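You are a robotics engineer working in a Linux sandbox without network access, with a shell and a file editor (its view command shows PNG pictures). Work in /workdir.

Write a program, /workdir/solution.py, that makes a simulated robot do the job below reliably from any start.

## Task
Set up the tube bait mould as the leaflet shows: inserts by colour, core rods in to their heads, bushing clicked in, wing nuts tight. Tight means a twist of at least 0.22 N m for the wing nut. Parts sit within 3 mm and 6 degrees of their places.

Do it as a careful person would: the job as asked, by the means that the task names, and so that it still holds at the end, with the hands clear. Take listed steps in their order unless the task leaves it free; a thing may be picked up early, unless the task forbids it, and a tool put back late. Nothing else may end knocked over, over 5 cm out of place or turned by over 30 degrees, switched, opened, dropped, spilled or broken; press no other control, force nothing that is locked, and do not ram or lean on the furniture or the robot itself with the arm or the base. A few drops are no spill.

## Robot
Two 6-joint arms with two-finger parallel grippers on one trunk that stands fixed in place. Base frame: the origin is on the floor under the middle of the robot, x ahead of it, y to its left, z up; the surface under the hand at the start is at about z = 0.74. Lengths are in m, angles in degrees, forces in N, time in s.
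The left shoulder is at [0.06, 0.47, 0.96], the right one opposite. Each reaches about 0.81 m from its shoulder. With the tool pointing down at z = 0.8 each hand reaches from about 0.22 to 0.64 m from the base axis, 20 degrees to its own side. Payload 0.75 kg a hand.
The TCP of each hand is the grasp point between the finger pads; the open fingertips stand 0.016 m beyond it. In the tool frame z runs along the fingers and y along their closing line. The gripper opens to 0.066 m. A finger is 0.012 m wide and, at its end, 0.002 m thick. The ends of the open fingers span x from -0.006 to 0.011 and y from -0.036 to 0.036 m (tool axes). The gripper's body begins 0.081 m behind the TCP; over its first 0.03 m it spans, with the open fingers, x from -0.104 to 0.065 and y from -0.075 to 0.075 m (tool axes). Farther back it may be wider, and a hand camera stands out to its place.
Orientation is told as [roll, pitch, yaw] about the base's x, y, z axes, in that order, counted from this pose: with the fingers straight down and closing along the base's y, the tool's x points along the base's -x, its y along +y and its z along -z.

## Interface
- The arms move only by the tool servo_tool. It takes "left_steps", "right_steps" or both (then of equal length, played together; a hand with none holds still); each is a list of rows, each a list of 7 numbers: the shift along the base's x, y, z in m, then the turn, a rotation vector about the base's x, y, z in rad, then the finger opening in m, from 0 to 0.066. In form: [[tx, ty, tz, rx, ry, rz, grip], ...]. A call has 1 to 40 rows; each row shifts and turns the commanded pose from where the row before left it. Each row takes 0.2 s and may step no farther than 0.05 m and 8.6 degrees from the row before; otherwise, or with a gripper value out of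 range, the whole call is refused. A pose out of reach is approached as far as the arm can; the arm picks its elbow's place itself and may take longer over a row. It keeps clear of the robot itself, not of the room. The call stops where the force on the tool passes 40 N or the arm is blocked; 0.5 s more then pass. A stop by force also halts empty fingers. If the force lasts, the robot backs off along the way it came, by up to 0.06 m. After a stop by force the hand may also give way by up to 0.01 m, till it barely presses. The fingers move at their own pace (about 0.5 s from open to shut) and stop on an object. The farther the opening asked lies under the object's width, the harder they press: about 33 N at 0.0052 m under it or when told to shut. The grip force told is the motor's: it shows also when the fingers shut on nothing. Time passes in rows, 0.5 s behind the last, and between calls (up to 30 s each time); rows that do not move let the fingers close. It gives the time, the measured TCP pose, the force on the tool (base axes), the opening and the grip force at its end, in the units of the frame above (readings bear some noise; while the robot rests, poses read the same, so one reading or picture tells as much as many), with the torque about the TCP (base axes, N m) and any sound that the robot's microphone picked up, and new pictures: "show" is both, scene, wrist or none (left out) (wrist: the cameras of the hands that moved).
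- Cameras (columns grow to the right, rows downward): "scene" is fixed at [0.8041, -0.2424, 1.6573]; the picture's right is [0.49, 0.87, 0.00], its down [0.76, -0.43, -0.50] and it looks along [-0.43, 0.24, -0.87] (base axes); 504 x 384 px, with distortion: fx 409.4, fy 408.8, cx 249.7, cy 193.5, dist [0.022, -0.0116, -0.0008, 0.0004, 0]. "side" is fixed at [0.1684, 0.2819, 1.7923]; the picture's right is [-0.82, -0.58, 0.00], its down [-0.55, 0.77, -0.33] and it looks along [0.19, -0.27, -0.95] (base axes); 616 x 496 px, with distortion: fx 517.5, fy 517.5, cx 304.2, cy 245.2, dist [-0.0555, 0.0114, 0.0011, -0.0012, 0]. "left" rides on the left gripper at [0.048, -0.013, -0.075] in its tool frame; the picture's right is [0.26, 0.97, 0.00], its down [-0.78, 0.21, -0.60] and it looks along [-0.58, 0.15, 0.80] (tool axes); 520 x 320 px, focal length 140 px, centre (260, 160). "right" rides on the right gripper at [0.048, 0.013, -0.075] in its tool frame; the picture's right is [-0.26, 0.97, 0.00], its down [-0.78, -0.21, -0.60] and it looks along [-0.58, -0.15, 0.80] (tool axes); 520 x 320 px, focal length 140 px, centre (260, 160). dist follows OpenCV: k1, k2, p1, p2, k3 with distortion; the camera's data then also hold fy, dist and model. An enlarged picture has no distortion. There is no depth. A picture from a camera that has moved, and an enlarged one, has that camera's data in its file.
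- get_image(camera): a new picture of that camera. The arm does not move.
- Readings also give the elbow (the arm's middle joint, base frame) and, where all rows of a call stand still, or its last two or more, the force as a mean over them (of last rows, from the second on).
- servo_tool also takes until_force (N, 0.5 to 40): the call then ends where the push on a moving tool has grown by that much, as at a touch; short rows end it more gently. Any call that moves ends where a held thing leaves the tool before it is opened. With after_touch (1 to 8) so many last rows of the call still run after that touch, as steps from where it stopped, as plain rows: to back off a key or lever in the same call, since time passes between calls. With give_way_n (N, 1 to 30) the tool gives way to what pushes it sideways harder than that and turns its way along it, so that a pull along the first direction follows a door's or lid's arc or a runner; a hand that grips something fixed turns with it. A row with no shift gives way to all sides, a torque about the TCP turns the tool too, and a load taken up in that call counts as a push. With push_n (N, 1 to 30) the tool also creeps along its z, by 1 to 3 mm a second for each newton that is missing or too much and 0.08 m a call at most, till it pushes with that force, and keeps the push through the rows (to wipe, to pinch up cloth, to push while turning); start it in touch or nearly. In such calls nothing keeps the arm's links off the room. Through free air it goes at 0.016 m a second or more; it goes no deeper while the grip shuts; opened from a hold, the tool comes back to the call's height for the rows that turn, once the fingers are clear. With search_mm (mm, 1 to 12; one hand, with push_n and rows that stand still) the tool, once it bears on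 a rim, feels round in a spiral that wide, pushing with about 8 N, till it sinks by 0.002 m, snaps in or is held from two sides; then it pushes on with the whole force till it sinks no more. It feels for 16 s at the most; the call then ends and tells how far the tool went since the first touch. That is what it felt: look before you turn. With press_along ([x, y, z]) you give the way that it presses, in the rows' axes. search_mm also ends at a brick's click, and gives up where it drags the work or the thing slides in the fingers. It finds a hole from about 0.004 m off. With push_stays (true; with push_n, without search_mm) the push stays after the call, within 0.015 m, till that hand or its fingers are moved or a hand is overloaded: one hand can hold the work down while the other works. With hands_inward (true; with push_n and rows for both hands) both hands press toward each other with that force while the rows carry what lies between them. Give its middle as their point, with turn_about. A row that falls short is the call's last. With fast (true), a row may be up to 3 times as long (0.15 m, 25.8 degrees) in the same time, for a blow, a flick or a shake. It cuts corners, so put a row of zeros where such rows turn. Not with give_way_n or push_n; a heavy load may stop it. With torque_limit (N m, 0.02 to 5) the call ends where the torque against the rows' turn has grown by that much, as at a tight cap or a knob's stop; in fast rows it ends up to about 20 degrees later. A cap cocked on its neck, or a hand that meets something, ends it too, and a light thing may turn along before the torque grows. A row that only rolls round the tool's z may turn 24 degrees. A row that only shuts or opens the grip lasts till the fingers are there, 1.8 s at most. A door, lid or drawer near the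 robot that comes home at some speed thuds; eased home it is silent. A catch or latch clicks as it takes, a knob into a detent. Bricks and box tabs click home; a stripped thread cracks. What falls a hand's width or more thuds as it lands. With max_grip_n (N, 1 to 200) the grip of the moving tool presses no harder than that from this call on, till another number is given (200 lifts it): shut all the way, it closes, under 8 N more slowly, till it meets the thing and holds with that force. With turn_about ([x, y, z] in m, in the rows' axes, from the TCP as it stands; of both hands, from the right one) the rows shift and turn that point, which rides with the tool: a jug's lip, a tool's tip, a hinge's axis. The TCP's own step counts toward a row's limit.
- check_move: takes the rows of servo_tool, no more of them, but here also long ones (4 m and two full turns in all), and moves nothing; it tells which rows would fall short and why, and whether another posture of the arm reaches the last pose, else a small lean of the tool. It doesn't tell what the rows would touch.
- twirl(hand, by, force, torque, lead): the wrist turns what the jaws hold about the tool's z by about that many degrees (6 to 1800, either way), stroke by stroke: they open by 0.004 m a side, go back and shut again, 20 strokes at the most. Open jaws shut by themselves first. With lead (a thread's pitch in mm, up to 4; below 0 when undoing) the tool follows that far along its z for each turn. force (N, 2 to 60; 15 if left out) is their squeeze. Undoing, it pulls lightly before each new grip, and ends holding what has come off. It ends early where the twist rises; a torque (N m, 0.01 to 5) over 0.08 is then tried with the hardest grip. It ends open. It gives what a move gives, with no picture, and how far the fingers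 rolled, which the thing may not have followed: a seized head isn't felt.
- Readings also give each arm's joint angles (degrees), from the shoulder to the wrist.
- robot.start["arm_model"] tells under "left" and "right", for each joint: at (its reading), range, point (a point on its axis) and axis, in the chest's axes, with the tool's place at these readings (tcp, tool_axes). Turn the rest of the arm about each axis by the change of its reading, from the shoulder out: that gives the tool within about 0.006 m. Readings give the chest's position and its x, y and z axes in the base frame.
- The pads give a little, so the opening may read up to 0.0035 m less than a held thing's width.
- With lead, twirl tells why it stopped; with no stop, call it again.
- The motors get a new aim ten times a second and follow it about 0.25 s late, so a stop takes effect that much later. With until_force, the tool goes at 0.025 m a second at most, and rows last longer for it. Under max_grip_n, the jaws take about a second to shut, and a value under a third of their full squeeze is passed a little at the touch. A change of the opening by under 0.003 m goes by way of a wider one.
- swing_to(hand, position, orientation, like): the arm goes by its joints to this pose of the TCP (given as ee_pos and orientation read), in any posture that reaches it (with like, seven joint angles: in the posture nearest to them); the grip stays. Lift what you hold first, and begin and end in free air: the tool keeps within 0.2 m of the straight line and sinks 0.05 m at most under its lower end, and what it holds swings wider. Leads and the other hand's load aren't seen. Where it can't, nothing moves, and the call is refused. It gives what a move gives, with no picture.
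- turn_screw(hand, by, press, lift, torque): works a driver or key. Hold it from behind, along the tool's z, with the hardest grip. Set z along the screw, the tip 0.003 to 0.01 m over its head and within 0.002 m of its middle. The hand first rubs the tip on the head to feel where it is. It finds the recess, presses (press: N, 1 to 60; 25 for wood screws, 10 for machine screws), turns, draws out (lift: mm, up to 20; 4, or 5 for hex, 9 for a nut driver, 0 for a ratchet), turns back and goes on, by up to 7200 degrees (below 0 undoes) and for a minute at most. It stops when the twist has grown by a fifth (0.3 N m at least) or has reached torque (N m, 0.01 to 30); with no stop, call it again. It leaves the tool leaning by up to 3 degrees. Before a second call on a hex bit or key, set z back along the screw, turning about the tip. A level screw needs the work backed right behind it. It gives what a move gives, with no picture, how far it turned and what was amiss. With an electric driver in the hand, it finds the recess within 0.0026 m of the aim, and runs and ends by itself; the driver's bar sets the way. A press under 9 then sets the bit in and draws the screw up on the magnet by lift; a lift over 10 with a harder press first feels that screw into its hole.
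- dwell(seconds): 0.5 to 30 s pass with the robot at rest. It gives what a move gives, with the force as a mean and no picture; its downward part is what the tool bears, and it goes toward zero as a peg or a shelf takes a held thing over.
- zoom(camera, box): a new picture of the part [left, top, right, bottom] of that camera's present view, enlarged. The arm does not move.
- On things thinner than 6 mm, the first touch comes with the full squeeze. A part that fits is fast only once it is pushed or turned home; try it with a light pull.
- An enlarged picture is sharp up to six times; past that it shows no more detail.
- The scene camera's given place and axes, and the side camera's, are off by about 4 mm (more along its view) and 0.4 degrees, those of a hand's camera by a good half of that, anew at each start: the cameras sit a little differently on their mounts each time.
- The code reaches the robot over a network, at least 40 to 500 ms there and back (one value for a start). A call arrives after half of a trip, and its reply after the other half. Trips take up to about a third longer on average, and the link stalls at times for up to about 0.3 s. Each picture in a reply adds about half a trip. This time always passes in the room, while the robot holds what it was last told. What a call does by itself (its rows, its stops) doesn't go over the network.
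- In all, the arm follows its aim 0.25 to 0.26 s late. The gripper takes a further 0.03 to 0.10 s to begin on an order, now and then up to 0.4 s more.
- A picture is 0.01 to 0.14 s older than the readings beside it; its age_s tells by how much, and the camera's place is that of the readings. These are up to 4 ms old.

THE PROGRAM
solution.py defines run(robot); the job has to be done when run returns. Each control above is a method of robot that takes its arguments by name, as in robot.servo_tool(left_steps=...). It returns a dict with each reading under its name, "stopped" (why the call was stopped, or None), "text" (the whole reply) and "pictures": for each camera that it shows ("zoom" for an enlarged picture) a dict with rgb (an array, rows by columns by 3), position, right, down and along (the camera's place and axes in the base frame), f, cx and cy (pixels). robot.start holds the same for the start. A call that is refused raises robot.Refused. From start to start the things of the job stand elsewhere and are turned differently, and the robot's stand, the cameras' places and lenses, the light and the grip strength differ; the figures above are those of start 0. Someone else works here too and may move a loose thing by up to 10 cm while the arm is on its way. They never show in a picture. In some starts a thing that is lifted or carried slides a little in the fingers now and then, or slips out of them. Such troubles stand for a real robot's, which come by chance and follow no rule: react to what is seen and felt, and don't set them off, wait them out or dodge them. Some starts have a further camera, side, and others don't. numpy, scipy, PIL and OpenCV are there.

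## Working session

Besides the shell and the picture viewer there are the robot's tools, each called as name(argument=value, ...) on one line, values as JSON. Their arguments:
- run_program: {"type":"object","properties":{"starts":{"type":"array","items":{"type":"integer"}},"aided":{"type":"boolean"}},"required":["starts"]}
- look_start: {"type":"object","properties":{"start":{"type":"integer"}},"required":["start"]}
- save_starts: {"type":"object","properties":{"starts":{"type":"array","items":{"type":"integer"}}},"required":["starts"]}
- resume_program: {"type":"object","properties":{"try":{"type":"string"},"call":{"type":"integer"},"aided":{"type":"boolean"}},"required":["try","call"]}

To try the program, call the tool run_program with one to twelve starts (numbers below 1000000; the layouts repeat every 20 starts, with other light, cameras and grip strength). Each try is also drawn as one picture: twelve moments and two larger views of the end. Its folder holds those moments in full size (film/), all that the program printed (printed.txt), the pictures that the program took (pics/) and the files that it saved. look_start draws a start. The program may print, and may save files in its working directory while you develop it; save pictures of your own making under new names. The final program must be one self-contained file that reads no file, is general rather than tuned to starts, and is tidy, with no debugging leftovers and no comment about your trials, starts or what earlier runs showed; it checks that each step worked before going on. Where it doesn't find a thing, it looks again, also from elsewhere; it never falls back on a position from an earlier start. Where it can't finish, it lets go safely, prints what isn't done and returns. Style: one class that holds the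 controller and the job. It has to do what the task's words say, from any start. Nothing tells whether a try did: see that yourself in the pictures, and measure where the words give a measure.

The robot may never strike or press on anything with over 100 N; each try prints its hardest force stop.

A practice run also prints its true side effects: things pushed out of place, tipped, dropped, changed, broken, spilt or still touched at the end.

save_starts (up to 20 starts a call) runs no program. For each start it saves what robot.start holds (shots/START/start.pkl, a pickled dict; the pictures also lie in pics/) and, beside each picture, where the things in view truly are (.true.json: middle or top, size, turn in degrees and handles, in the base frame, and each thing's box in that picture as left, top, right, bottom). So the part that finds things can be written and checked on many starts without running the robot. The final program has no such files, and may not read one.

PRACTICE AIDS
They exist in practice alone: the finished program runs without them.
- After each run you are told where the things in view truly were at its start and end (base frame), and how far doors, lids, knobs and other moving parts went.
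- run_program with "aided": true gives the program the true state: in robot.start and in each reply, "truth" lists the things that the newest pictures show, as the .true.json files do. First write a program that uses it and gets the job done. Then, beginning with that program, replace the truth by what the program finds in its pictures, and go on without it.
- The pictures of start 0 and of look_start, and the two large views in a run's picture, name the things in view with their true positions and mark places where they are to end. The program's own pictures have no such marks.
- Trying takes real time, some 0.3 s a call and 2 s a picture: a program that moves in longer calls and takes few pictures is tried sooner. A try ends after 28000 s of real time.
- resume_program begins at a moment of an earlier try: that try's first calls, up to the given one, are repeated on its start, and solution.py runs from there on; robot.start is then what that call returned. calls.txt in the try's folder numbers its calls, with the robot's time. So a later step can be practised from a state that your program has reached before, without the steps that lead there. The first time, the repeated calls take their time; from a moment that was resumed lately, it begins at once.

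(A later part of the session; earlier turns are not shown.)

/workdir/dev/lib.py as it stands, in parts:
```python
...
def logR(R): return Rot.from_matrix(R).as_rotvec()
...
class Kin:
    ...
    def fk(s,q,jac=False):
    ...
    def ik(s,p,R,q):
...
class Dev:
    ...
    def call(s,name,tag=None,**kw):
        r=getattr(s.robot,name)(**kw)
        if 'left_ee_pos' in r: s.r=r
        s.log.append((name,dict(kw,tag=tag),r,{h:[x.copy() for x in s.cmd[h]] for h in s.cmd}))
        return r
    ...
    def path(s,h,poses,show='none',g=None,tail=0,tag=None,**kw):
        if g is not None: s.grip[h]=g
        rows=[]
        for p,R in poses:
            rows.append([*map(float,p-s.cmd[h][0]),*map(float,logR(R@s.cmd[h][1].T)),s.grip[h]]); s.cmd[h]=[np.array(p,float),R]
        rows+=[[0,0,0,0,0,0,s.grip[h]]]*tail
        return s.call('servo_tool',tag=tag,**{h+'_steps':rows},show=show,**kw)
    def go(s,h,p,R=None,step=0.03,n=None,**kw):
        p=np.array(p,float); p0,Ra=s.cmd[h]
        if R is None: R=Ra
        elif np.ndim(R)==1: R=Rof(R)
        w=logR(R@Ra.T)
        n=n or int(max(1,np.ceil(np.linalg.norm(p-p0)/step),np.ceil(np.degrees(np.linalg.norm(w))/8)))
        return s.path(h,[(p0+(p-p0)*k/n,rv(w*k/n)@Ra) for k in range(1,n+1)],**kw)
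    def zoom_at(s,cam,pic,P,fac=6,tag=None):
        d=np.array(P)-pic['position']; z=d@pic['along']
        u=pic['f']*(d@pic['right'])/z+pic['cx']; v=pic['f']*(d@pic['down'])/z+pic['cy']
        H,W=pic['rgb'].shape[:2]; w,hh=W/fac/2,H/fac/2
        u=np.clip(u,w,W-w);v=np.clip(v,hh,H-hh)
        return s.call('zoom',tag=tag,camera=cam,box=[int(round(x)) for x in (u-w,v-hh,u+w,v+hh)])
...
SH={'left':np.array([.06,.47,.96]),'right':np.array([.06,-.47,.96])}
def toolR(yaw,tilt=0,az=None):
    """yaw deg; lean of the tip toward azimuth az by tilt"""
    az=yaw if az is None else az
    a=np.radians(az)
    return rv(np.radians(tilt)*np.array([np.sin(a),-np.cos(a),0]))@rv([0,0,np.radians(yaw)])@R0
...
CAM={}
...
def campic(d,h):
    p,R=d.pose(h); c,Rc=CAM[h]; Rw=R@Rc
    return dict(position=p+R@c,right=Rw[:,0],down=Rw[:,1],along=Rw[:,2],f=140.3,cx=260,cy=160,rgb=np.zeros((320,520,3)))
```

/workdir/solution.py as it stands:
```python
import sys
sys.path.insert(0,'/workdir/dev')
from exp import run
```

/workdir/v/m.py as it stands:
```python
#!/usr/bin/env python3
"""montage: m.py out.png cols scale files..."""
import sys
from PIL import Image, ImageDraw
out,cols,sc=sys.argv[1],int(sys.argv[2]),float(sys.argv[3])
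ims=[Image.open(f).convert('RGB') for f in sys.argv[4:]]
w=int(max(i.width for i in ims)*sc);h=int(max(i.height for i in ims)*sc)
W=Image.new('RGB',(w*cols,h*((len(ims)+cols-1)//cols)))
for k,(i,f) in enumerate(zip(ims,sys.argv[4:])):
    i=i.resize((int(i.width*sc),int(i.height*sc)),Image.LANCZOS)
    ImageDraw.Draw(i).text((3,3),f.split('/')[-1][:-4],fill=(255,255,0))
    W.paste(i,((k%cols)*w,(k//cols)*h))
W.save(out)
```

run_program(starts=[0])

```text
start 0: the program ran to its end; ended at 104 s after 68 calls; force stops 0; side effects: none; picture: runs/005_start0/film.png
truly, at the start (base frame, m): guide pin middle [0.303, -0.042, 0.766], turned -22.0 degrees; guide pin middle [0.489, -0.092, 0.766], turned -31.0 degrees; red skirt insert middle [0.331, -0.245, 0.759], turned -95.0 degrees; core rod middle [0.526, -0.14, 0.765], turned -90.0 degrees; gold skirt insert middle [0.344, -0.3, 0.759], turned -83.0 degrees; core rod middle [0.526, -0.178, 0.765], turned -90.0 degrees; green skirt insert middle [0.43, -0.119, 0.759], turned -153.0 degrees; core rod middle [0.526, -0.216, 0.765], turned -90.0 degrees; blue skirt insert middle [0.415, -0.27, 0.759], turned -90.0 degrees; core rod middle [0.526, -0.254, 0.765], turned -90.0 degrees; purple skirt insert middle [0.407, -0.166, 0.759], turned -25.0 degrees; core rod middle [0.526, -0.292, 0.765], turned -90.0 degrees; tube mould lid middle [0.535, 0.34, 0.784], turned -90.0 degrees; clamp washer middle [0.41, 0.275, 0.761], turned -90.0 degrees; clamp washer middle [0.41, 0.325, 0.761], turned -90.0 degrees; sprue bushing middle [0.385, -0.063, 0.762], turned 37.0 degrees
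truly, at the end (base frame, m): guide pin middle [0.303, -0.042, 0.766], turned -22.0 degrees; guide pin middle [0.489, -0.092, 0.766], turned -31.0 degrees; red skirt insert middle [0.331, -0.245, 0.759], turned -95.0 degrees; core rod middle [0.526, -0.14, 0.765], turned -90.0 degrees; gold skirt insert middle [0.344, -0.3, 0.759], turned -83.0 degrees; core rod middle [0.526, -0.178, 0.765], turned -90.0 degrees; green skirt insert middle [0.43, -0.119, 0.759], turned -153.0 degrees; core rod middle [0.526, -0.216, 0.765], turned -90.0 degrees; blue skirt insert middle [0.415, -0.27, 0.759], turned -90.0 degrees; core rod middle [0.526, -0.254, 0.765], turned -90.0 degrees; purple skirt insert middle [0.407, -0.166, 0.759], turned -25.0 degrees; core rod middle [0.526, -0.292, 0.765], turned -90.0 degrees; tube mould lid middle [0.535, 0.34, 0.784], turned -90.0 degrees; clamp washer middle [0.41, 0.275, 0.761], turned -90.0 degrees; clamp washer middle [0.41, 0.325, 0.761], turned -90.0 degrees; sprue bushing middle [0.385, -0.063, 0.762], turned 37.0 degrees
```

```bash
cd /workdir; d=$(ls -d runs/*|tail -1); head -15 $d/log.txt; python3 v/m.py v/a.png 3 1.2 $(ls $d/pics/*zoom.png | head -9);  python3 v/m.py v/b.png 3 1.2 $(ls $d/pics/*zoom.png | sed -n 10,15p); python3 v/m.py v/c.png 2 1.2 $(ls $d/pics/*zoom.png | sed -n 16,17p)
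```

```text
nut0 None False [14.3, 12.9, 0.0, 122.3, 0.9, 44.3, 3.6]
nut1 None True [17.4, -10.3, 0.0, 153.2, -59.4, 4.0, 66.0]
nut2 None False [-11.7, 5.8, 0.0, 134.0, 50.1, 48.6, -119.3]
washer None False [28.1, 1.9, 0.0, 140.9, 39.7, 3.3, -41.3]
knob None False [17.1, 8.6, 0.0, 120.4, -11.0, 16.5, 16.5]
lid None False [15.1, 29.8, 0.0, 74.3, 0.6, 76.8, 5.1]
mould None False [44.1, 27.0, 0.0, 84.6, -0.8, 48.9, 4.4]
mould None False [46.4, 37.3, 0.0, 64.7, -5.5, 70.0, 37.7]
stud None False [36.7, 16.0, 0.0, 113.7, 10.2, 16.0, -12.4]
bush None False [53.5, 26.3, 0.0, 114.3, -43.1, 6.0, 49.8]
pin None False [65.9, 22.6, 0.0, 119.9, -72.2, 11.9, 89.2]
ins None False [43.1, 16.7, 0.0, 134.1, -86.9, 22.7, 123.4]
ins None False [16.7, 18.3, 0.0, 123.1, 43.6, 31.4, -90.2]
rod None False [9.3, 29.9, 0.0, 97.9, 32.8, 45.3, -82.9]
rod None False [30.9, 26.0, 0.0, 105.3, -17.9, 32.2, 44.5]
```

View /workdir/v/a.png

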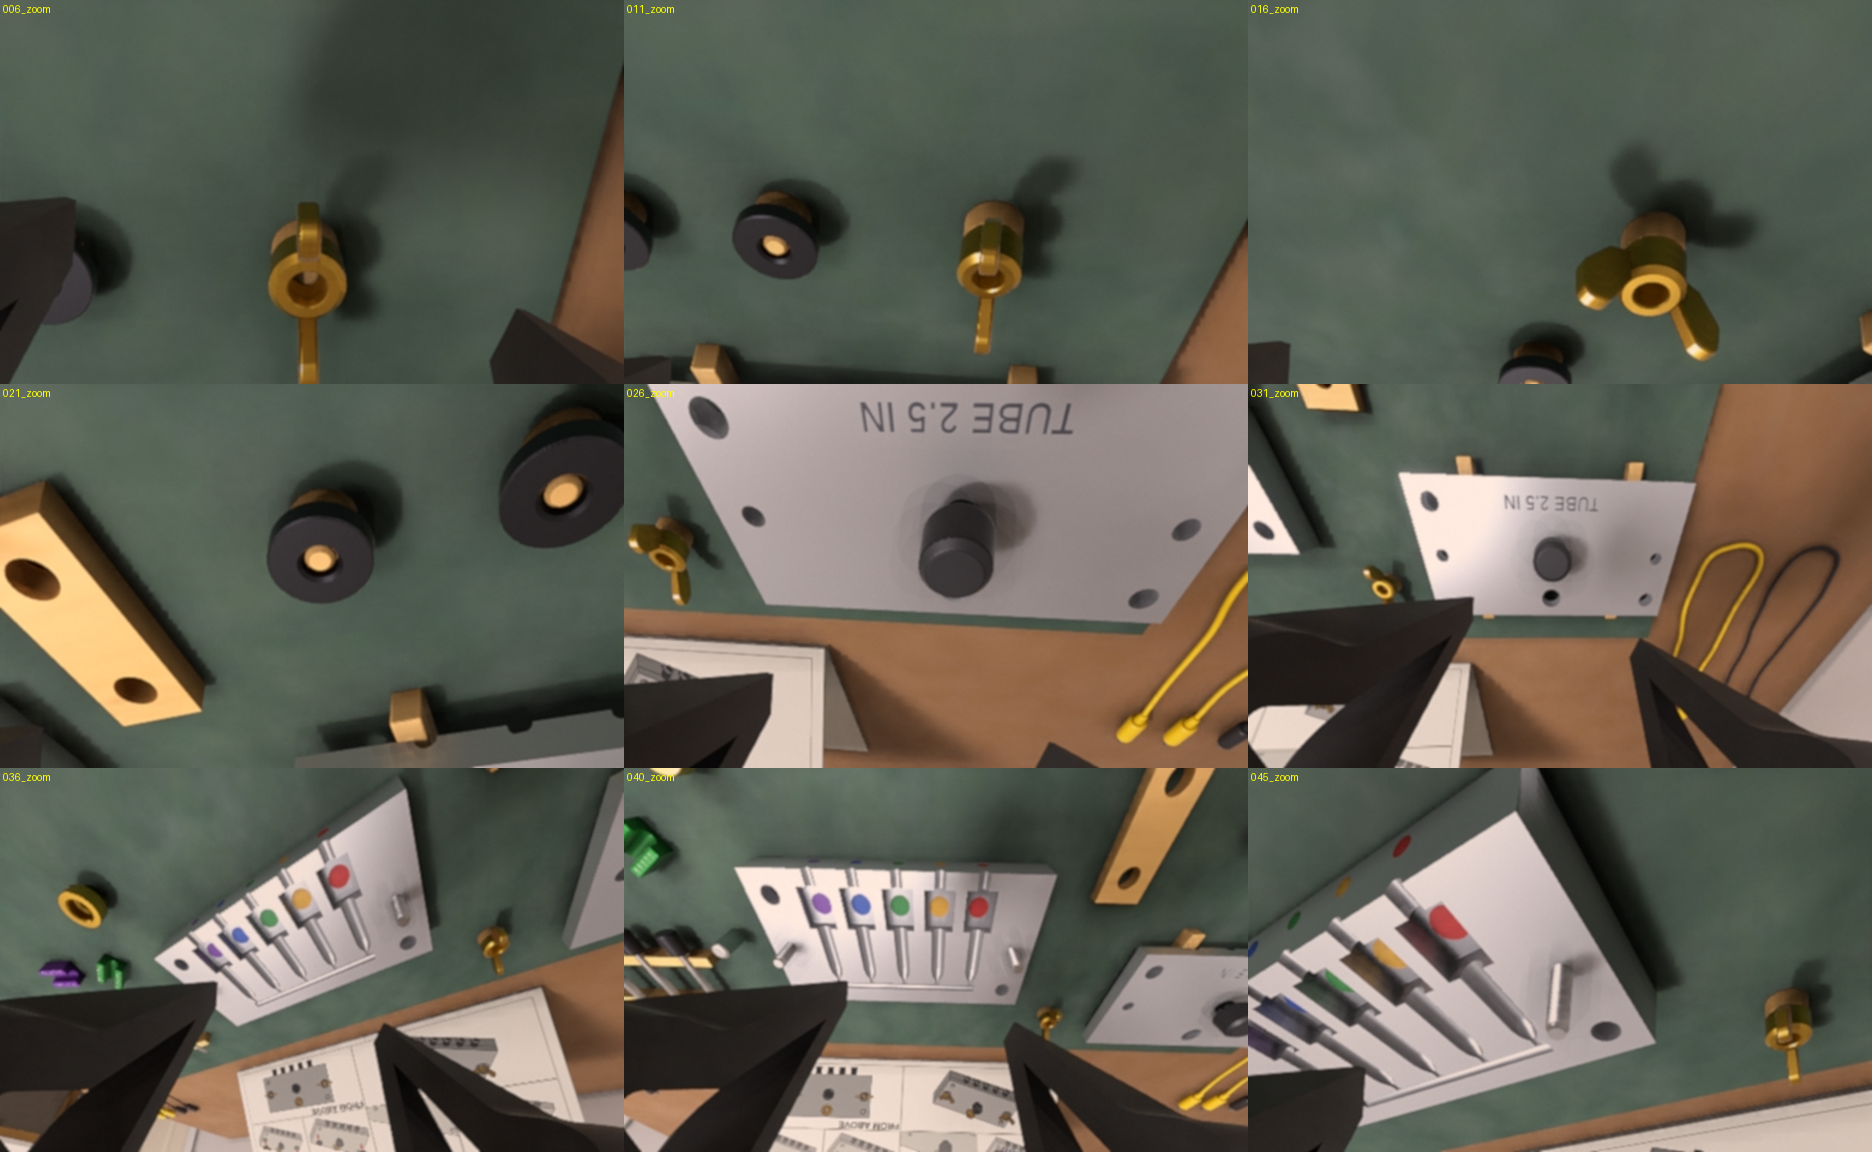

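View /workdir/v/b.png

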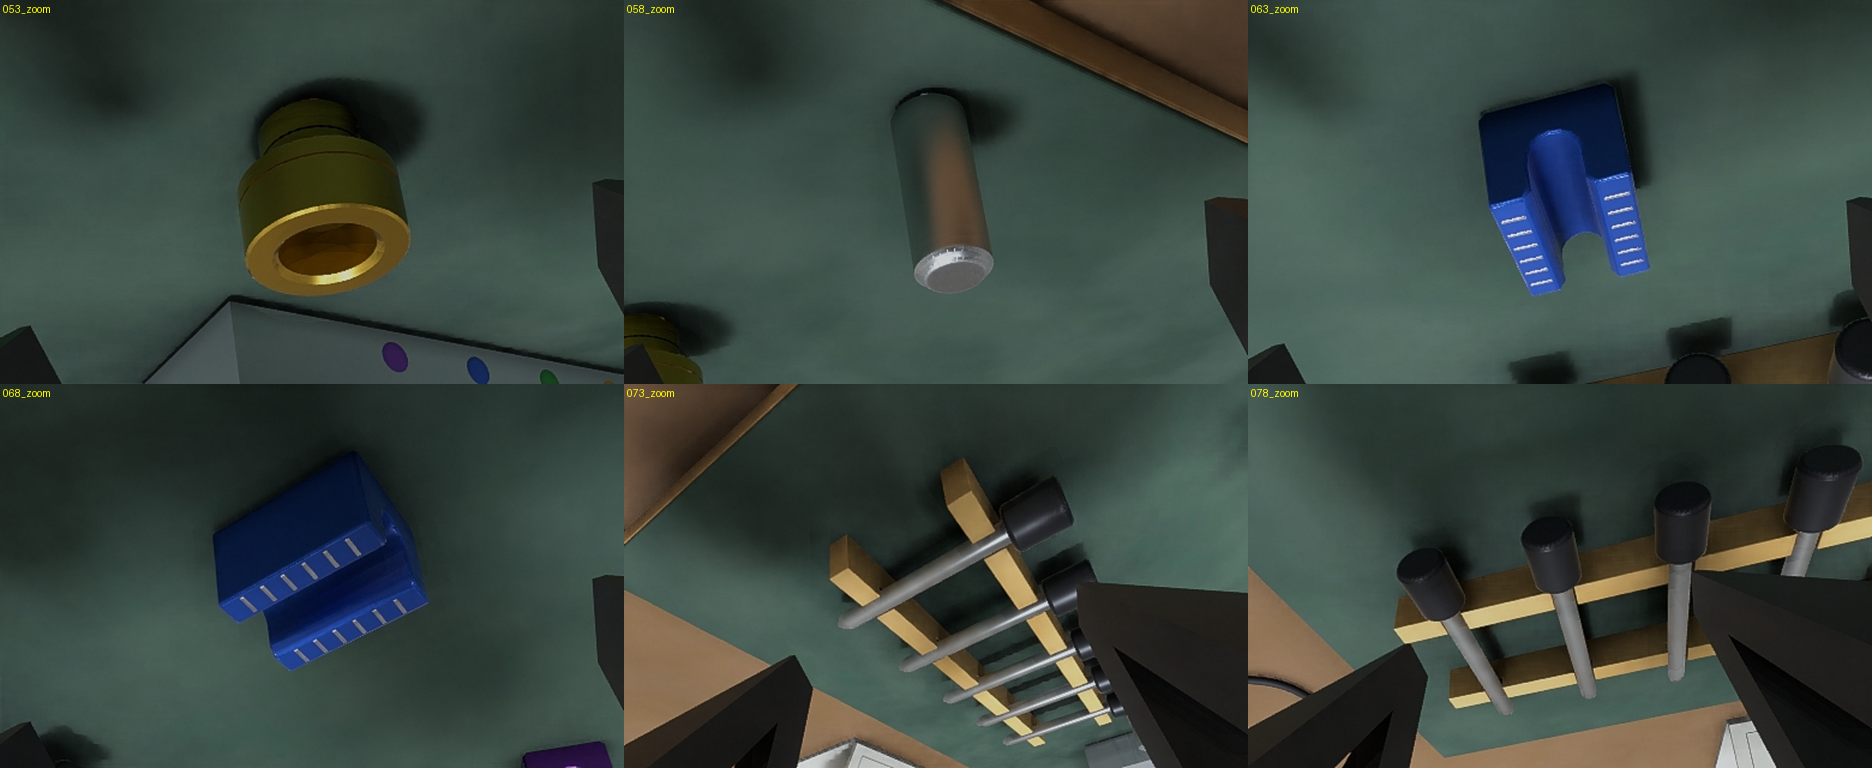

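View /workdir/v/c.png

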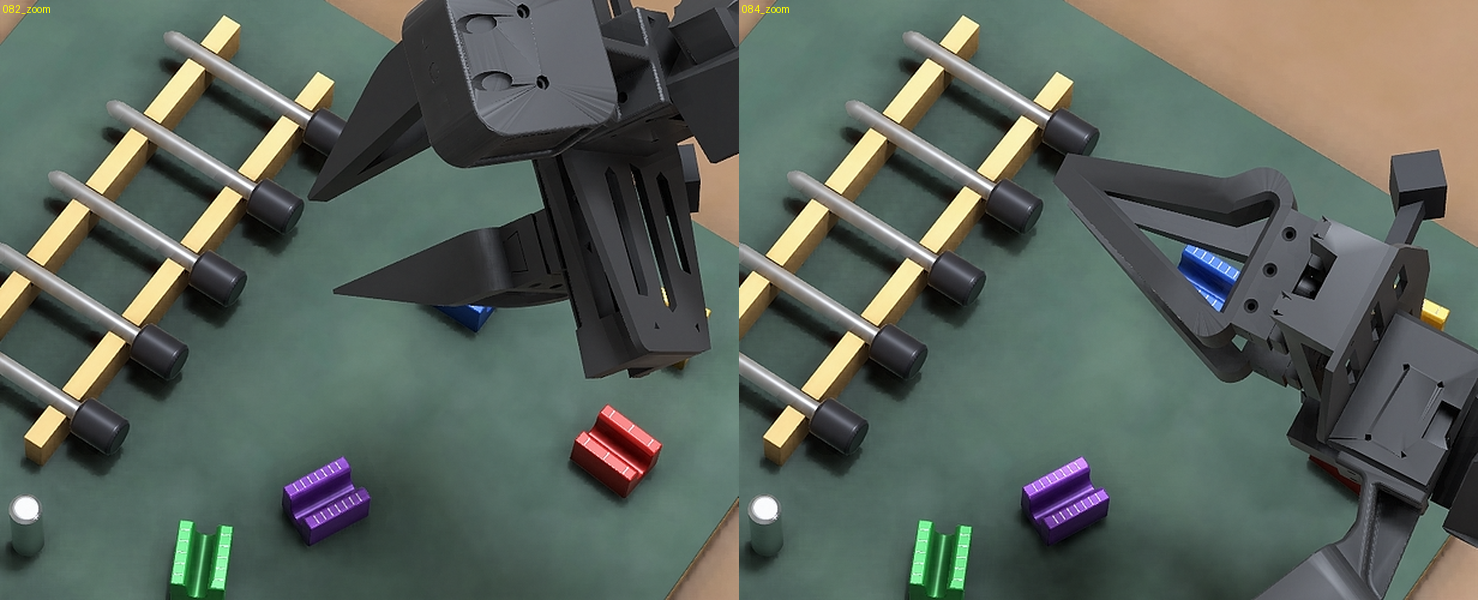

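```bash
cd /workdir; cat > dev/vis.py <<'EOF'
import numpy as np, cv2, json, glob, pickle
from PIL import Image
np.set_printoptions(precision=4,suppress=True,linewidth=200)
def load(f):
    p={k:(np.array(v) if isinstance(v,list) else v) for k,v in json.load(open(f[:-4]+'.json')).items()}
    p['rgb']=np.array(Image.open(f).convert('RGB')); return p
def proj(p,P):
    d=np.asarray(P)-p['position']; z=d@p['along']
    return np.stack([p['f']*(d@p['right'])/z+p['cx'],p['f']*(d@p['down'])/z+p['cy']],-1)
def rect(p,c,w,h,res=0.00025,grid=0.01):
    """top view: up=+x, left=+y"""
    xs=c[0]+h/2-np.arange(int(h/res))*res; ys=c[1]+w/2-np.arange(int(w/res))*res
    X,Y=np.meshgrid(xs,ys,indexing='ij')
    uv=proj(p,np.stack([X,Y,np.full_like(X,c[2])],-1)).astype(np.float32)
    im=cv2.remap(p['rgb'],uv[...,0]-.5,uv[...,1]-.5,cv2.INTER_CUBIC)
    if grid:
        for x in np.arange(np.ceil(xs[-1]/grid),xs[0]/grid)*grid:
            v=int(round((xs[0]-x)/res)); im[v,::4]=(255,255,0); cv2.putText(im,'%d'%round(x*1000),(0,v),0,.35,(255,255,0))
        for y in np.arange(np.ceil(ys[-1]/grid),ys[0]/grid)*grid:
            u=int(round((ys[0]-y)/res)); im[::4,u]=(255,255,0); cv2.putText(im,'%d'%round(y*1000),(u,10),0,.35,(255,255,0))
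    return im
def save(f,im): Image.fromarray(im).save(f)
EOF
cd dev; python3 -c "
from vis import *
d='../runs/004_start0/pics/'
a=rect(load(d+'005_zoom.png'),[.47,.07,.771],.24,.13)
b=rect(load(d+'011_zoom.png'),[.47,.07,.771],.24,.13)
c=rect(load(d+'006_zoom.png'),[.535,.34,.777],.24,.13)
e=rect(load(d+'012_zoom.png'),[.535,.34,.777],.24,.13)
save('../v/a.png',np.vstack([np.hstack([a,b]),np.hstack([c,e])]))
"
```

```text
(no output)
```

View /workdir/v/a.png

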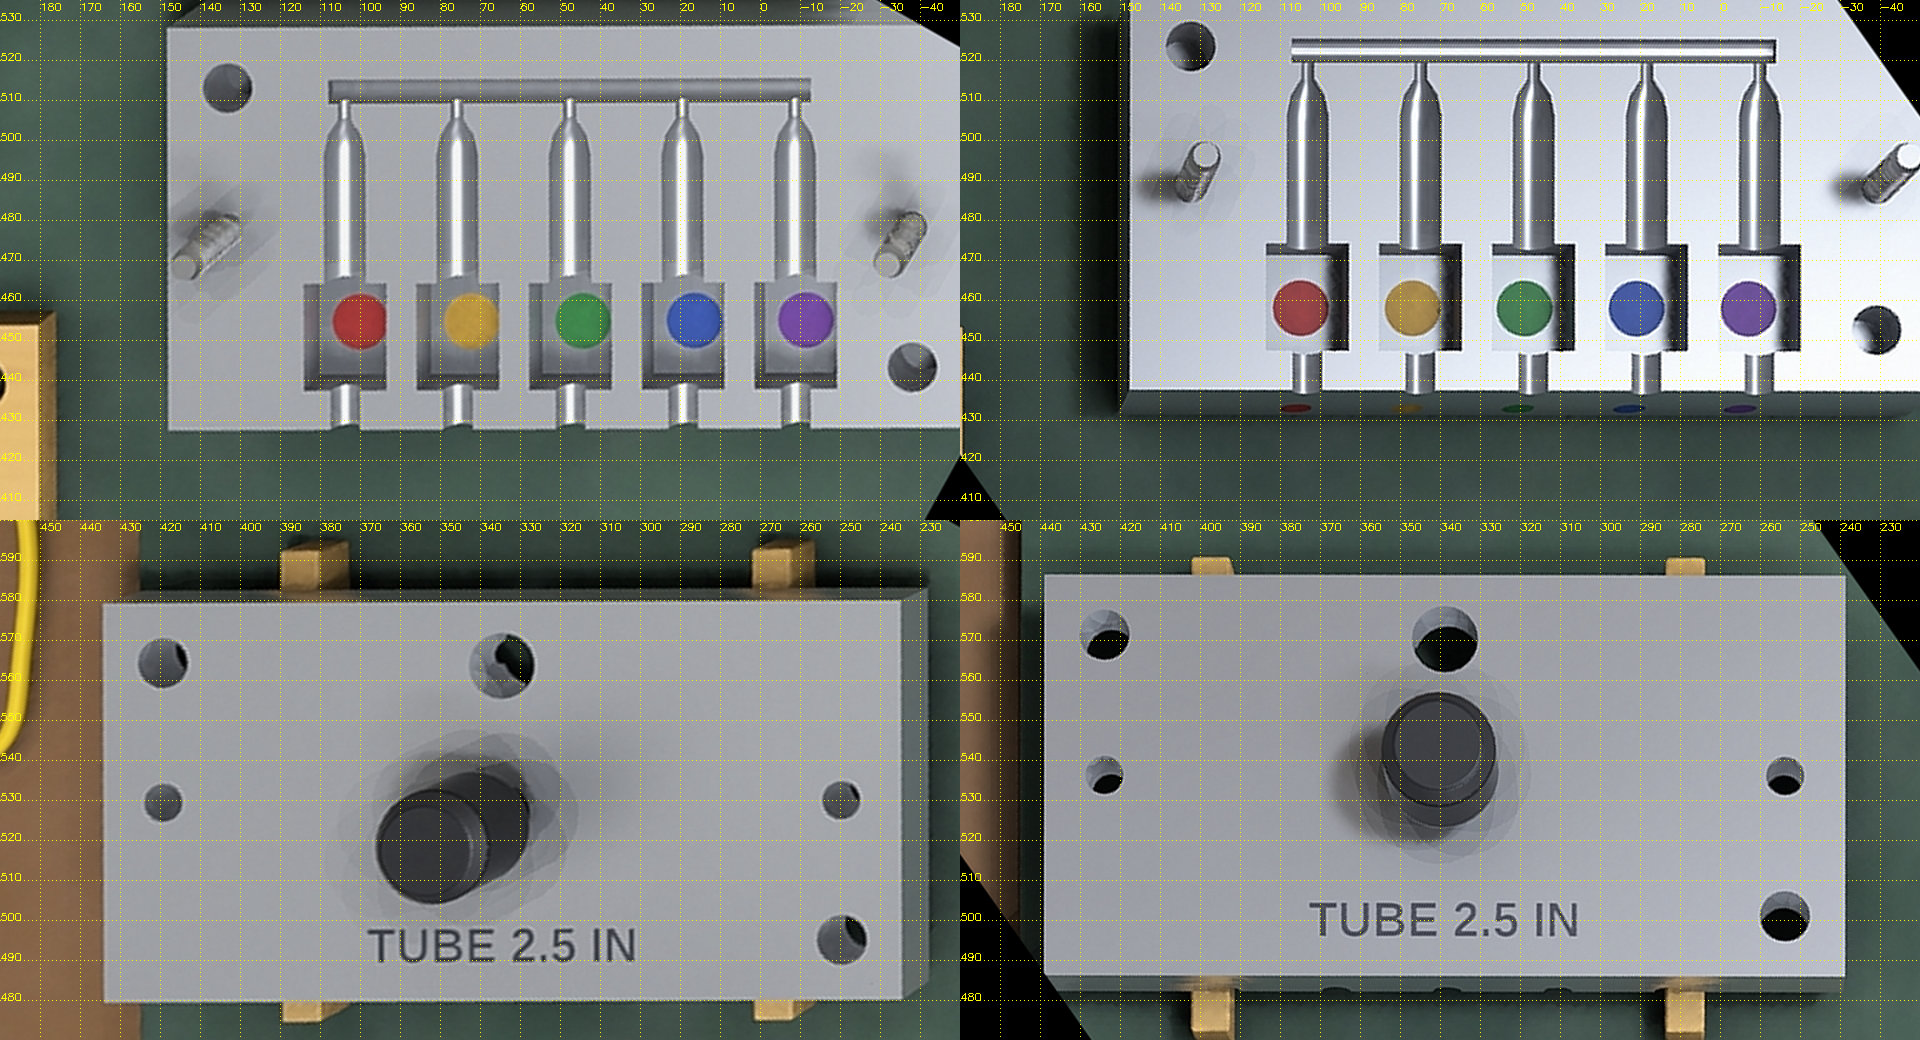

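```bash
cd /workdir; cat >> dev/lib.py <<'EOF'
def ik0(k,p,R):
    h=k.h; d=p-R[:,2]*0.2-SH[h]; a=np.arctan2(d[1],d[0])*(1 if h=='right' else -1)
    best=None
    for q6 in (-2,0,2):
        q,e=k.ik(p,R,[a,0.4,1.4,0,1.0,q6])
        q[5]=(q[5]+np.pi)%(2*np.pi)-np.pi
        if e<1e-5 and q[4]>0 and abs(q[3])<2 and q[2]>0.3: return q
    return None
def jmove(d,h,q1,**kw):
    k=d.kin[h]; q0,_=k.ik(*d.cmd[h],d.q(h))
    n=1
    while True:
        P=[k.fk(q0+(q1-q0)*i/n) for i in range(n+1)]
        if all(np.linalg.norm(b[0]-a[0])<.04 and np.linalg.norm(logR(b[1]@a[1].T))<np.radians(8.3) for a,b in zip(P,P[1:])): break
        n+=1
    P=[(np.r_[p[:2],max(p[2],0.84)],R) for p,R in P[1:]]
    for i in range(0,len(P),40): r=d.path(h,P[i:i+40],**kw)
    return r
EOF
cat > dev/exp.py <<'EOF'
from lib import *
def run(robot):
    d=Dev(robot)
    rng=np.random.default_rng(1)
    w=[t['centre'] for t in robot.start['truth'] if 'washer' in t['name']]
    w=min(w,key=lambda c:c[1]); M=np.array([w[0]+.075,w[1]-.225,.771]); d.p(M)
    try:
        d.go('right',[0.30,-0.42,0.95])
        d.go('left',[0.28,0.5,0.97])
        for cam in ('scene','side'):
            pic=d.call('get_image',camera=cam)['pictures'][cam]
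            d.zoom_at(cam,pic,M,4,tag=cam)
        for h,sg in (('left',-1),('right',1)):
            k=d.kin[h]; Q=[]
            while len(Q)<22:
                p=M+rng.uniform([-.15,-.15,.07],[.05,.15,.15]); az=np.degrees(np.arctan2(*(p-SH[h])[1::-1]))
                R=toolR(az+rng.uniform(-130,130),rng.uniform(0,40),az+rng.uniform(-30,30))
                q=ik0(k,p,R)
                if q is None or q[4]<.35 or q[2]<.8 or abs(q[5])>2.8: continue
                c,Rc=CAM[h]; X=(M-(p+R@c))@(R@Rc); uv=X[:2]/X[2]*140
                if X[2]<0 or abs(uv[0])>90 or not -100<uv[1]<-35: continue
                if (p+R@np.array([-.104,0,-.08]))[0]>M[0]+.12 or (p+R@np.array([-.104,0,-.08]))[2]<.85: continue
                Q.append(q)
            Q.sort(key=lambda q:q[5])
            for q in Q:
                r=jmove(d,h,q,tail=1)
                d.p(h,np.degrees(d.q(h)-q).round(1),r['stopped'])
                d.zoom_at(h,campic(d,h),M,1.7,tag=h)
            jmove(d,h,ik0(k,np.array([.3,-.45*sg,.95]),toolR(0)))
    finally: d.save()
EOF
```

```text
(no output)
```

run_program(starts=[0,1,3], aided=true)

```text
start 0: the program ran to its end; ended at 147 s after 96 calls; force stops 0; side effects: none; picture: runs/006_start0/film.png
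truly, at the start (base frame, m): guide pin middle [0.303, -0.042, 0.766], turned -22.0 degrees; guide pin middle [0.489, -0.092, 0.766], turned -31.0 degrees; red skirt insert middle [0.331, -0.245, 0.759], turned -95.0 degrees; core rod middle [0.526, -0.14, 0.765], turned -90.0 degrees; gold skirt insert middle [0.344, -0.3, 0.759], turned -83.0 degrees; core rod middle [0.526, -0.178, 0.765], turned -90.0 degrees; green skirt insert middle [0.43, -0.119, 0.759], turned -153.0 degrees; core rod middle [0.526, -0.216, 0.765], turned -90.0 degrees; blue skirt insert middle [0.415, -0.27, 0.759], turned -90.0 degrees; core rod middle [0.526, -0.254, 0.765], turned -90.0 degrees; purple skirt insert middle [0.407, -0.166, 0.759], turned -25.0 degrees; core rod middle [0.526, -0.292, 0.765], turned -90.0 degrees; tube mould lid middle [0.535, 0.34, 0.784], turned -90.0 degrees; clamp washer middle [0.41, 0.275, 0.761], turned -90.0 degrees; clamp washer middle [0.41, 0.325, 0.761], turned -90.0 degrees; sprue bushing middle [0.385, -0.063, 0.762], turned 37.0 degrees
truly, at the end (base frame, m): guide pin middle [0.303, -0.042, 0.766], turned -22.0 degrees; guide pin middle [0.489, -0.092, 0.766], turned -31.0 degrees; red skirt insert middle [0.331, -0.245, 0.759], turned -95.0 degrees; core rod middle [0.526, -0.14, 0.765], turned -90.0 degrees; gold skirt insert middle [0.344, -0.3, 0.759], turned -83.0 degrees; core rod middle [0.526, -0.178, 0.765], turned -90.0 degrees; green skirt insert middle [0.43, -0.119, 0.759], turned -153.0 degrees; core rod middle [0.526, -0.216, 0.765], turned -90.0 degrees; blue skirt insert middle [0.415, -0.27, 0.759], turned -90.0 degrees; core rod middle [0.526, -0.254, 0.765], turned -90.0 degrees; purple skirt insert middle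 [0.407, -0.166, 0.759], turned -25.0 degrees; core rod middle [0.526, -0.292, 0.765], turned -90.0 degrees; tube mould lid middle [0.535, 0.34, 0.784], turned -90.0 degrees; clamp washer middle [0.41, 0.275, 0.761], turned -90.0 degrees; clamp washer middle [0.41, 0.325, 0.761], turned -90.0 degrees; sprue bushing middle [0.385, -0.063, 0.762], turned 37.0 degrees

start 1: the program ran to its end; ended at 133 s after 96 calls; force stops 0; side effects: none; picture: runs/006_start1/film.png
truly, at the start (base frame, m): guide pin middle [0.537, -0.005, 0.766], turned -32.0 degrees; guide pin middle [0.312, 0.342, 0.766], turned -63.0 degrees; red skirt insert middle [0.379, -0.276, 0.759], turned -136.0 degrees; core rod middle [0.476, -0.19, 0.765], turned -90.0 degrees; gold skirt insert middle [0.394, -0.371, 0.759], turned -54.0 degrees; core rod middle [0.476, -0.228, 0.765], turned -90.0 degrees; green skirt insert middle [0.276, -0.179, 0.759], turned -46.0 degrees; core rod middle [0.476, -0.266, 0.765], turned -90.0 degrees; blue skirt insert middle [0.31, -0.307, 0.759], turned 110.0 degrees; core rod middle [0.476, -0.304, 0.765], turned -90.0 degrees; purple skirt insert middle [0.354, -0.225, 0.759], turned 144.0 degrees; core rod middle [0.476, -0.342, 0.765], turned -90.0 degrees; tube mould lid middle [0.485, 0.29, 0.784], turned -90.0 degrees; clamp washer middle [0.36, 0.225, 0.761], turned -90.0 degrees; clamp washer middle [0.36, 0.275, 0.761], turned -90.0 degrees; sprue bushing middle [0.425, -0.132, 0.762], turned -101.0 degrees
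truly, at the end (base frame, m): guide pin middle [0.537, -0.005, 0.766], turned -32.0 degrees; guide pin middle [0.312, 0.342, 0.766], turned -63.0 degrees; red skirt insert middle [0.379, -0.276, 0.759], turned -136.0 degrees; core rod middle [0.476, -0.19, 0.765], turned -90.0 degrees; gold skirt insert middle [0.394, -0.371, 0.759], turned -54.0 degrees; core rod middle [0.476, -0.228, 0.765], turned -90.0 degrees; green skirt insert middle [0.276, -0.179, 0.759], turned -46.0 degrees; core rod middle [0.476, -0.266, 0.765], turned -90.0 degrees; blue skirt insert middle [0.31, -0.307, 0.759], turned 110.0 degrees; core rod middle [0.476, -0.304, 0.765], turned -90.0 degrees; purple skirt insert middle [0.354, -0.225, 0.759], turned 144.0 degrees; core rod middle [0.476, -0.342, 0.765], turned -90.0 degrees; tube mould lid middle [0.485, 0.29, 0.784], turned -90.0 degrees; clamp washer middle [0.36, 0.225, 0.761], turned -90.0 degrees; clamp washer middle [0.36, 0.275, 0.761], turned -90.0 degrees; sprue bushing middle [0.425, -0.132, 0.762], turned -101.0 degrees

start 3: the program ran to its end; ended at 116 s after 96 calls; force stops 0; side effects: none; picture: runs/006_start3/film.png
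truly, at the start (base frame, m): guide pin middle [0.368, 0.523, 0.755], turned -129.0 degrees; guide pin middle [0.31, 0.086, 0.766], turned -109.0 degrees; red skirt insert middle [0.355, -0.184, 0.759], turned 154.0 degrees; core rod middle [0.525, -0.09, 0.765], turned -90.0 degrees; gold skirt insert middle [0.341, -0.285, 0.759], turned -153.0 degrees; core rod middle [0.525, -0.128, 0.765], turned -90.0 degrees; green skirt insert middle [0.415, -0.1, 0.759], turned -90.0 degrees; core rod middle [0.525, -0.166, 0.765], turned -90.0 degrees; blue skirt insert middle [0.393, -0.24, 0.759], turned -166.0 degrees; core rod middle [0.525, -0.204, 0.765], turned -90.0 degrees; purple skirt insert middle [0.345, -0.135, 0.759], turned -161.0 degrees; core rod middle [0.525, -0.242, 0.765], turned -90.0 degrees; tube mould lid middle [0.535, 0.39, 0.784], turned -90.0 degrees; clamp washer middle [0.41, 0.325, 0.761], turned -90.0 degrees; clamp washer middle [0.41, 0.375, 0.761], turned -90.0 degrees; sprue bushing middle [0.394, 0.009, 0.762], turned -77.0 degrees
truly, at the end (base frame, m): guide pin middle [0.368, 0.523, 0.755], turned -129.0 degrees; guide pin middle [0.31, 0.086, 0.766], turned -109.0 degrees; red skirt insert middle [0.355, -0.184, 0.759], turned 154.0 degrees; core rod middle [0.525, -0.09, 0.765], turned -90.0 degrees; gold skirt insert middle [0.341, -0.285, 0.759], turned -153.0 degrees; core rod middle [0.525, -0.128, 0.765], turned -90.0 degrees; green skirt insert middle [0.415, -0.1, 0.759], turned -90.0 degrees; core rod middle [0.525, -0.166, 0.765], turned -90.0 degrees; blue skirt insert middle [0.393, -0.24, 0.759], turned -166.0 degrees; core rod middle [0.525, -0.204, 0.765], turned -90.0 degrees; purple skirt insert middle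 [0.345, -0.135, 0.759], turned -161.0 degrees; core rod middle [0.525, -0.242, 0.765], turned -90.0 degrees; tube mould lid middle [0.535, 0.39, 0.784], turned -90.0 degrees; clamp washer middle [0.41, 0.325, 0.761], turned -90.0 degrees; clamp washer middle [0.41, 0.375, 0.761], turned -90.0 degrees; sprue bushing middle [0.394, 0.009, 0.762], turned -77.0 degrees
```

```bash
cd /workdir; for d in $(ls -d runs/*|tail -3); do echo $d; head -3 $d/log.txt; grep -c . $d/log.txt; stat -c %y $d/solution.py $d/log.pkl; done
```

```text
runs/006_start0
[0.485 0.05  0.771]
left [-0.7  0.5 -0.7  1.6  2.2 -1.7] None
left [-0.7  1.  -1.1  1.8  1.6 -1.8] None
45
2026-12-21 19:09:00.481652622 +0000
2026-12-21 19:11:58.922911631 +0000
runs/006_start1
[0.435 0.    0.771]
left [ 0.1  0.8 -1.6  0.1  3.1  0.3] None
left [-0.2  1.5 -0.6  0.9  2.2 -1.5] None
45
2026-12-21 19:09:00.299543057 +0000
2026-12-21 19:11:50.710912060 +0000
runs/006_start3
[0.485 0.1   0.771]
left [-0.1  1.3 -2.1  0.6  2.8 -0.2] None
left [-0.5  2.1 -1.9  2.1  2.6 -2.2] None
45
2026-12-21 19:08:56.276994637 +0000
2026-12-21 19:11:42.898912467 +0000
```

```bash
cd /workdir/dev; cat > ef.py <<'EOF'
import numpy as np, cv2
from scipy.spatial.transform import Rotation as Rot
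np.set_printoptions(precision=4,suppress=True,linewidth=200)
def rv(w): return cv2.Rodrigues(np.asarray(w,float))[0]
def logR(R): return Rot.from_matrix(R).as_rotvec()
def T_(R,t):
    T=np.eye(4);T[:3,:3]=R;T[:3,3]=t;return T
def inv(T): return T_(T[:3,:3].T,-T[:3,:3].T@T[:3,3])
class Shot:
    def __init__(s,p):
        s.rgb=p['rgb']; s.f,s.cx,s.cy=p['f'],p['cx'],p['cy']
        R=Rot.from_matrix(np.array([p['right'],p['down'],p['along']]).T).as_matrix()
        s.T=T_(R,p['position'])
        s.img=np.log(cv2.GaussianBlur(s.rgb.astype(np.float32),(0,0),0.7)+30)
        s.H,s.W=s.rgb.shape[:2]
    def uv(s,X): return X[...,:2]/X[...,2:]*s.f+[s.cx,s.cy]
    def sample(s,uv):
        m=(uv-.5).astype(np.float32).reshape(len(uv),-1,2)
        return cv2.remap(s.img,m,None,cv2.INTER_LINEAR,borderMode=cv2.BORDER_REPLICATE).reshape(*uv.shape[:-1],3)
def seg(a,b,step=3):
    a,b=np.array(a,float),np.array(b,float); L=np.linalg.norm(b-a); n=max(1,int(L/step))
    t=(np.arange(n)+.5)/n
    return np.hstack([a+np.outer(t,b-a),np.tile((b-a)/L,(n,1))])
def circ(c,r,n=16,u=(1,0,0),v=(0,1,0)):
    a=(np.arange(n)+.5)*2*np.pi/n; u,v=np.array(u,float),np.array(v,float)
    return np.hstack([np.array(c)+r*(np.outer(np.cos(a),u)+np.outer(np.sin(a),v)),np.outer(-np.sin(a),u)+np.outer(np.cos(a),v)])
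def project(s,Tco,E):
    X=E[:,:3]@Tco[:3,:3].T+Tco[:3,3]; D=E[:,3:6]@Tco[:3,:3].T
    uv=s.uv(X); t=D[:,:2]-X[:,:2]*D[:,2:]/X[:,2:]; t/=np.linalg.norm(t,axis=1)[:,None]+1e-9
    return X,uv,np.stack([-t[:,1],t[:,0]],1)
def peaks(s,uv,n,reach,K=4):
    o=np.arange(-reach-2,reach+3.); t=np.stack([n[:,1],-n[:,0]],1)
    pr=s.sample(uv[:,None,None]+o[None,:,None,None]*n[:,None,None]+np.array([-1.5,0,1.5])[None,None,:,None]*t[:,None,None]).mean(2)
    g=np.linalg.norm(pr[:,2:]-pr[:,:-2],axis=2)/2
    a,b,c=g[:,:-2],g[:,1:-1],g[:,2:]
    pk=np.where((b>=a)&(b>c),b,0); sub=np.clip(.5*(a-c)/np.minimum(a-2*b+c,-1e-9),-.5,.5)
    i=np.argsort(-pk,1)[:,:K]; r=np.arange(len(uv))[:,None]
    w=pk[r,i]; return o[2:-2][i]+sub[r,i], w*w/(w*w+.04**2)
def visible(s,X,uv,mask=None):
    ok=(X[:,2]>.02)&(uv[:,0]>3)&(uv[:,0]<s.W-3)&(uv[:,1]>3)&(uv[:,1]<s.H-3)
    if mask is not None:
        ij=np.where(ok[:,None],uv,0).astype(int); ok&=~mask[ij[:,1],ij[:,0]]
    return ok
def edgemaps(s,blur):
    gx=cv2.Sobel(s.img,-1,1,0,scale=1/8);gy=cv2.Sobel(s.img,-1,0,1,scale=1/8)
    xx,yy,xy=(gx*gx).sum(2),(gy*gy).sum(2),(gx*gy).sum(2)
    m=xx+yy; th=.5*np.arctan2(2*xy,xx-yy); w=m/(m+.05**2)
    k=cv2.getStructuringElement(cv2.MORPH_ELLIPSE,(2*blur+1,)*2)
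    return np.array([cv2.GaussianBlur(cv2.dilate((w*np.cos(th-b*np.pi/8)**16).astype(np.float32),k),(0,0),blur*.7) for b in range(8)])
def coarse(s,Tco,model,mask,span=40,angles=(-6,-3,0,3,6)):
    M=edgemaps(s,3); best=[]
    g=np.arange(-span,span+1,3); 
    for a in angles:
      for sc in (.94,1,1.06):
        T=T_(rv([0,0,np.radians(a)]),0)@Tco; T[:3,3]*=sc
        X,uv,n=project(s,T,model(inv(T)[:3,3])); ok=visible(s,X,uv,mask); uv,n=uv[ok],n[ok]
        b=np.round(np.arctan2(n[:,1],n[:,0])/np.pi*8).astype(int)%8
        u=np.clip(uv[:,0,None]+g,0,s.W-1).astype(int); v=np.clip(uv[:,1,None]+g,0,s.H-1).astype(int)
        S=M[b[:,None,None],v[:,:,None],u[:,None,:]].mean(0); i,j=np.unravel_index(S.argmax(),S.shape)
        T=T.copy(); T[:2,3]+=np.array([g[j],g[i]])/s.f*T[2,3]
        best.append((S.max(),T))
    best.sort(key=lambda x:-x[0]); return best
def refine(s,Tco,model,mask,sig=(4,3,2,1.5,1,.7,.7,.5),prior=(.01,.1),obs=False):
    T=Tco.copy(); L=np.diag([1/prior[0]**2]*3+[1/prior[1]**2]*3)
    for sg in sig:
        E=model(inv(T)[:3,3]); X,uv,n=project(s,T,E); ok=visible(s,X,uv,mask); X,uv,n,E=X[ok],uv[ok],n[ok],E[ok]
        d,w=peaks(s,uv,n,int(2.5*sg+2))
        a=np.hstack([n,-(n*X[:,:2]).sum(1)[:,None]/X[:,2:]])*s.f/X[:,2:]
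        J=np.hstack([a,np.cross(X-T[:3,3],a)]); x=np.zeros(6)
        for it in range(4):
            r=d-(J@x)[:,None]; p=w*np.exp(-.5*(r/sg)**2); p/=p.sum(1)[:,None]+.15
            W=p.sum(1); y=(p*d).sum(1)/(W+1e-9)
            x=np.linalg.solve(J.T@(J*W[:,None])/sg**2+L,J.T@(W*y)/sg**2)
        T=T_(rv(x[3:])@T[:3,:3],T[:3,3]+x[:3])
    if obs: return T,W.mean(),(np.flatnonzero(ok),uv+n*y[:,None],n,W)
    return T,W.mean()
def draw(s,Tco,model,mask=None,k=2):
    im=cv2.resize(s.rgb,None,fx=k,fy=k,interpolation=cv2.INTER_CUBIC)
    X,uv,n=project(s,Tco,model(inv(Tco)[:3,3])); ok=visible(s,X,uv,mask)
    for p in uv[ok]: cv2.circle(im,(int(p[0]*k*16-8),int(p[1]*k*16-8)),16,(255,0,255),-1,cv2.LINE_AA,4)
    return im
EOF
cat > an2.py <<'EOF'
from ef import *
import pickle,sys
from PIL import Image
D0=dict(H=21,px0=-40,px1=-13.5,pw=10.3,pd=9,dr=7,dx=-26.75,gw=5.2,nw=3.7,r0=31.5,r1=37,hr=6.2,sz=-13,sr=4,hx=35,hy=85,pitch=28)
def mould(c,D=D0,allv=False):
    c=c*1000; E=[];V=[]
    def add(e,v=True): E.append(e);V.append(np.broadcast_to(v,len(e)))
    add(seg([50,-100,0],[50,100,0],5))
    e=seg([-50,-100,0],[-50,100,0],4); add(e,(np.abs((e[:,1]+14)%28-14)>5)|(np.abs(e[:,1])>62))
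    for s in (-1,1):
        add(seg([-50,100*s,0],[50,100*s,0],4)); add(circ([D['hx']*s,D['hy']*s,0],D['hr']))
        add(seg([-50,100*s,-D['H']],[50,100*s,-D['H']],8),c[1]*s>115)
        add(seg([50*s,-100,-D['H']],[50*s,100,-D['H']],8),c[0]*s>65)
    for k in range(-2,3):
        y=k*D['pitch']
        for s in (-1,1):
            add(seg([D['px0'],y+s*D['pw'],0],[D['px1'],y+s*D['pw'],0],4.1))
            add(seg([-12,y+s*D['gw'],0],[18,y+s*D['gw'],0],7))
            add(seg([-49,y+s*D['nw'],0],[-41,y+s*D['nw'],0],3.9))
            for x in ('px0','px1'): add(seg([D[x],y+s*6,0],[D[x],y+s*9.5,0],3))
        e=circ([D['dx'],y,-D['pd']],D['dr']); hit=e[:,:3]+(c-e[:,:3])*D['pd']/(c[2]+D['pd'])
        add(e,(np.abs(hit[:,1]-y)<9.5)&(hit[:,0]>-39)&(hit[:,0]<-14))
        add(circ([-50,y,D['sz']],D['sr'],8,(0,1,0),(0,0,1)),c[0]<-80)
    add(seg([D['r1'],-58,0],[D['r1'],58,0],8))
    E=np.vstack(E); E[:,:3]/=1000
    return E if allv else E[np.concatenate(V)]
def fmask(s):
    g=cv2.GaussianBlur(s.rgb,(0,0),2).astype(int); m=((g.max(2)<62)&(g[...,1]-g[...,0]<6)).astype(np.uint8)
    m=cv2.morphologyEx(m,cv2.MORPH_OPEN,np.ones((9,9)))
    return cv2.dilate(m,np.ones((9,9)))>0
if __name__=='__main__':
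  out={}
  for run,M in (('006_start0',[.485,.05,.771]),('006_start1',[.435,0,.771]),('006_start3',[.485,.1,.771])):
    L=pickle.load(open(f'../runs/{run}/log.pkl','rb')); res=[];ims=[]
    for i,(n,kw,r,c) in enumerate(L):
        if n=='zoom':
            s=Shot(r['pictures']['zoom']); mask=fmask(s); Tco=inv(s.T)@T_(np.eye(3),M)
            cand=[refine(s,T,mould,mask) for _,T in coarse(s,Tco,mould,mask)[:4]]
            T,sc=max(cand,key=lambda x:x[1])
            Tw=T_(np.eye(3),M)@inv(T)
            print(run,kw['tag'],round(sc,2),((Tw[:3,3]-s.T[:3,3])*1000).round(1),np.degrees(logR(Tw[:3,:3]@s.T[:3,:3].T)).round(1)) if i%9==0 or sc<.45 else 0
            res.append((i,kw['tag'],T,sc)); ims.append(draw(s,T,mould,mask,1)[:320,:500])
    out[run]=(M,res)
    if run=='006_start0': Image.fromarray(np.vstack([np.hstack(ims[3+j*12:15+j*12:4]) for j in range(3)])).save('../v/a.png')
  pickle.dump(out,open('fit006.pkl','wb'))
EOF
time python3 an2.py
```

```text
006_start0 left 0.59 [ 1.7 -7.2 -8.7] [ 1.1 -4.1 -3.9]
006_start0 left 0.62 [ -7.5  -6.7 -11.3] [ 2.1 -3.5 -4.1]
006_start0 right 0.79 [ 3.6  0.7 -7.2] [0.4 0.1 2.1]
006_start0 right 0.71 [ 3.6 -0.2 -7.6] [ 0.1 -0.7  1.5]
006_start1 left 0.69 [-0.6 -7.6 -9.7] [-1.   1.   0.4]
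006_start1 left 0.71 [  4.6  -2.  -11.2] [-0.7  0.7  1.3]
006_start1 right 0.76 [-5.4  4.8 -6.9] [ 1.5  0.1 -3.9]
006_start1 right 0.67 [-4.4 10.6 -4.3] [ 3.1  0.7 -2.6]
006_start3 left 0.73 [ 3.3 -2.9 -5.2] [1.2 0.5 1.4]
006_start3 left 0.73 [ 2.4 -1.2 -7.1] [0.5 0.4 1.1]
006_start3 right 0.71 [-1.7  1.6 -8.1] [ 1.6  0.8 -0.9]
006_start3 right 0.71 [ 3.8  0.9 -4.2] [ 2.   0.5 -0.9]
real	1m21.907s
user	1m21.229s
sys	0m0.992s
```

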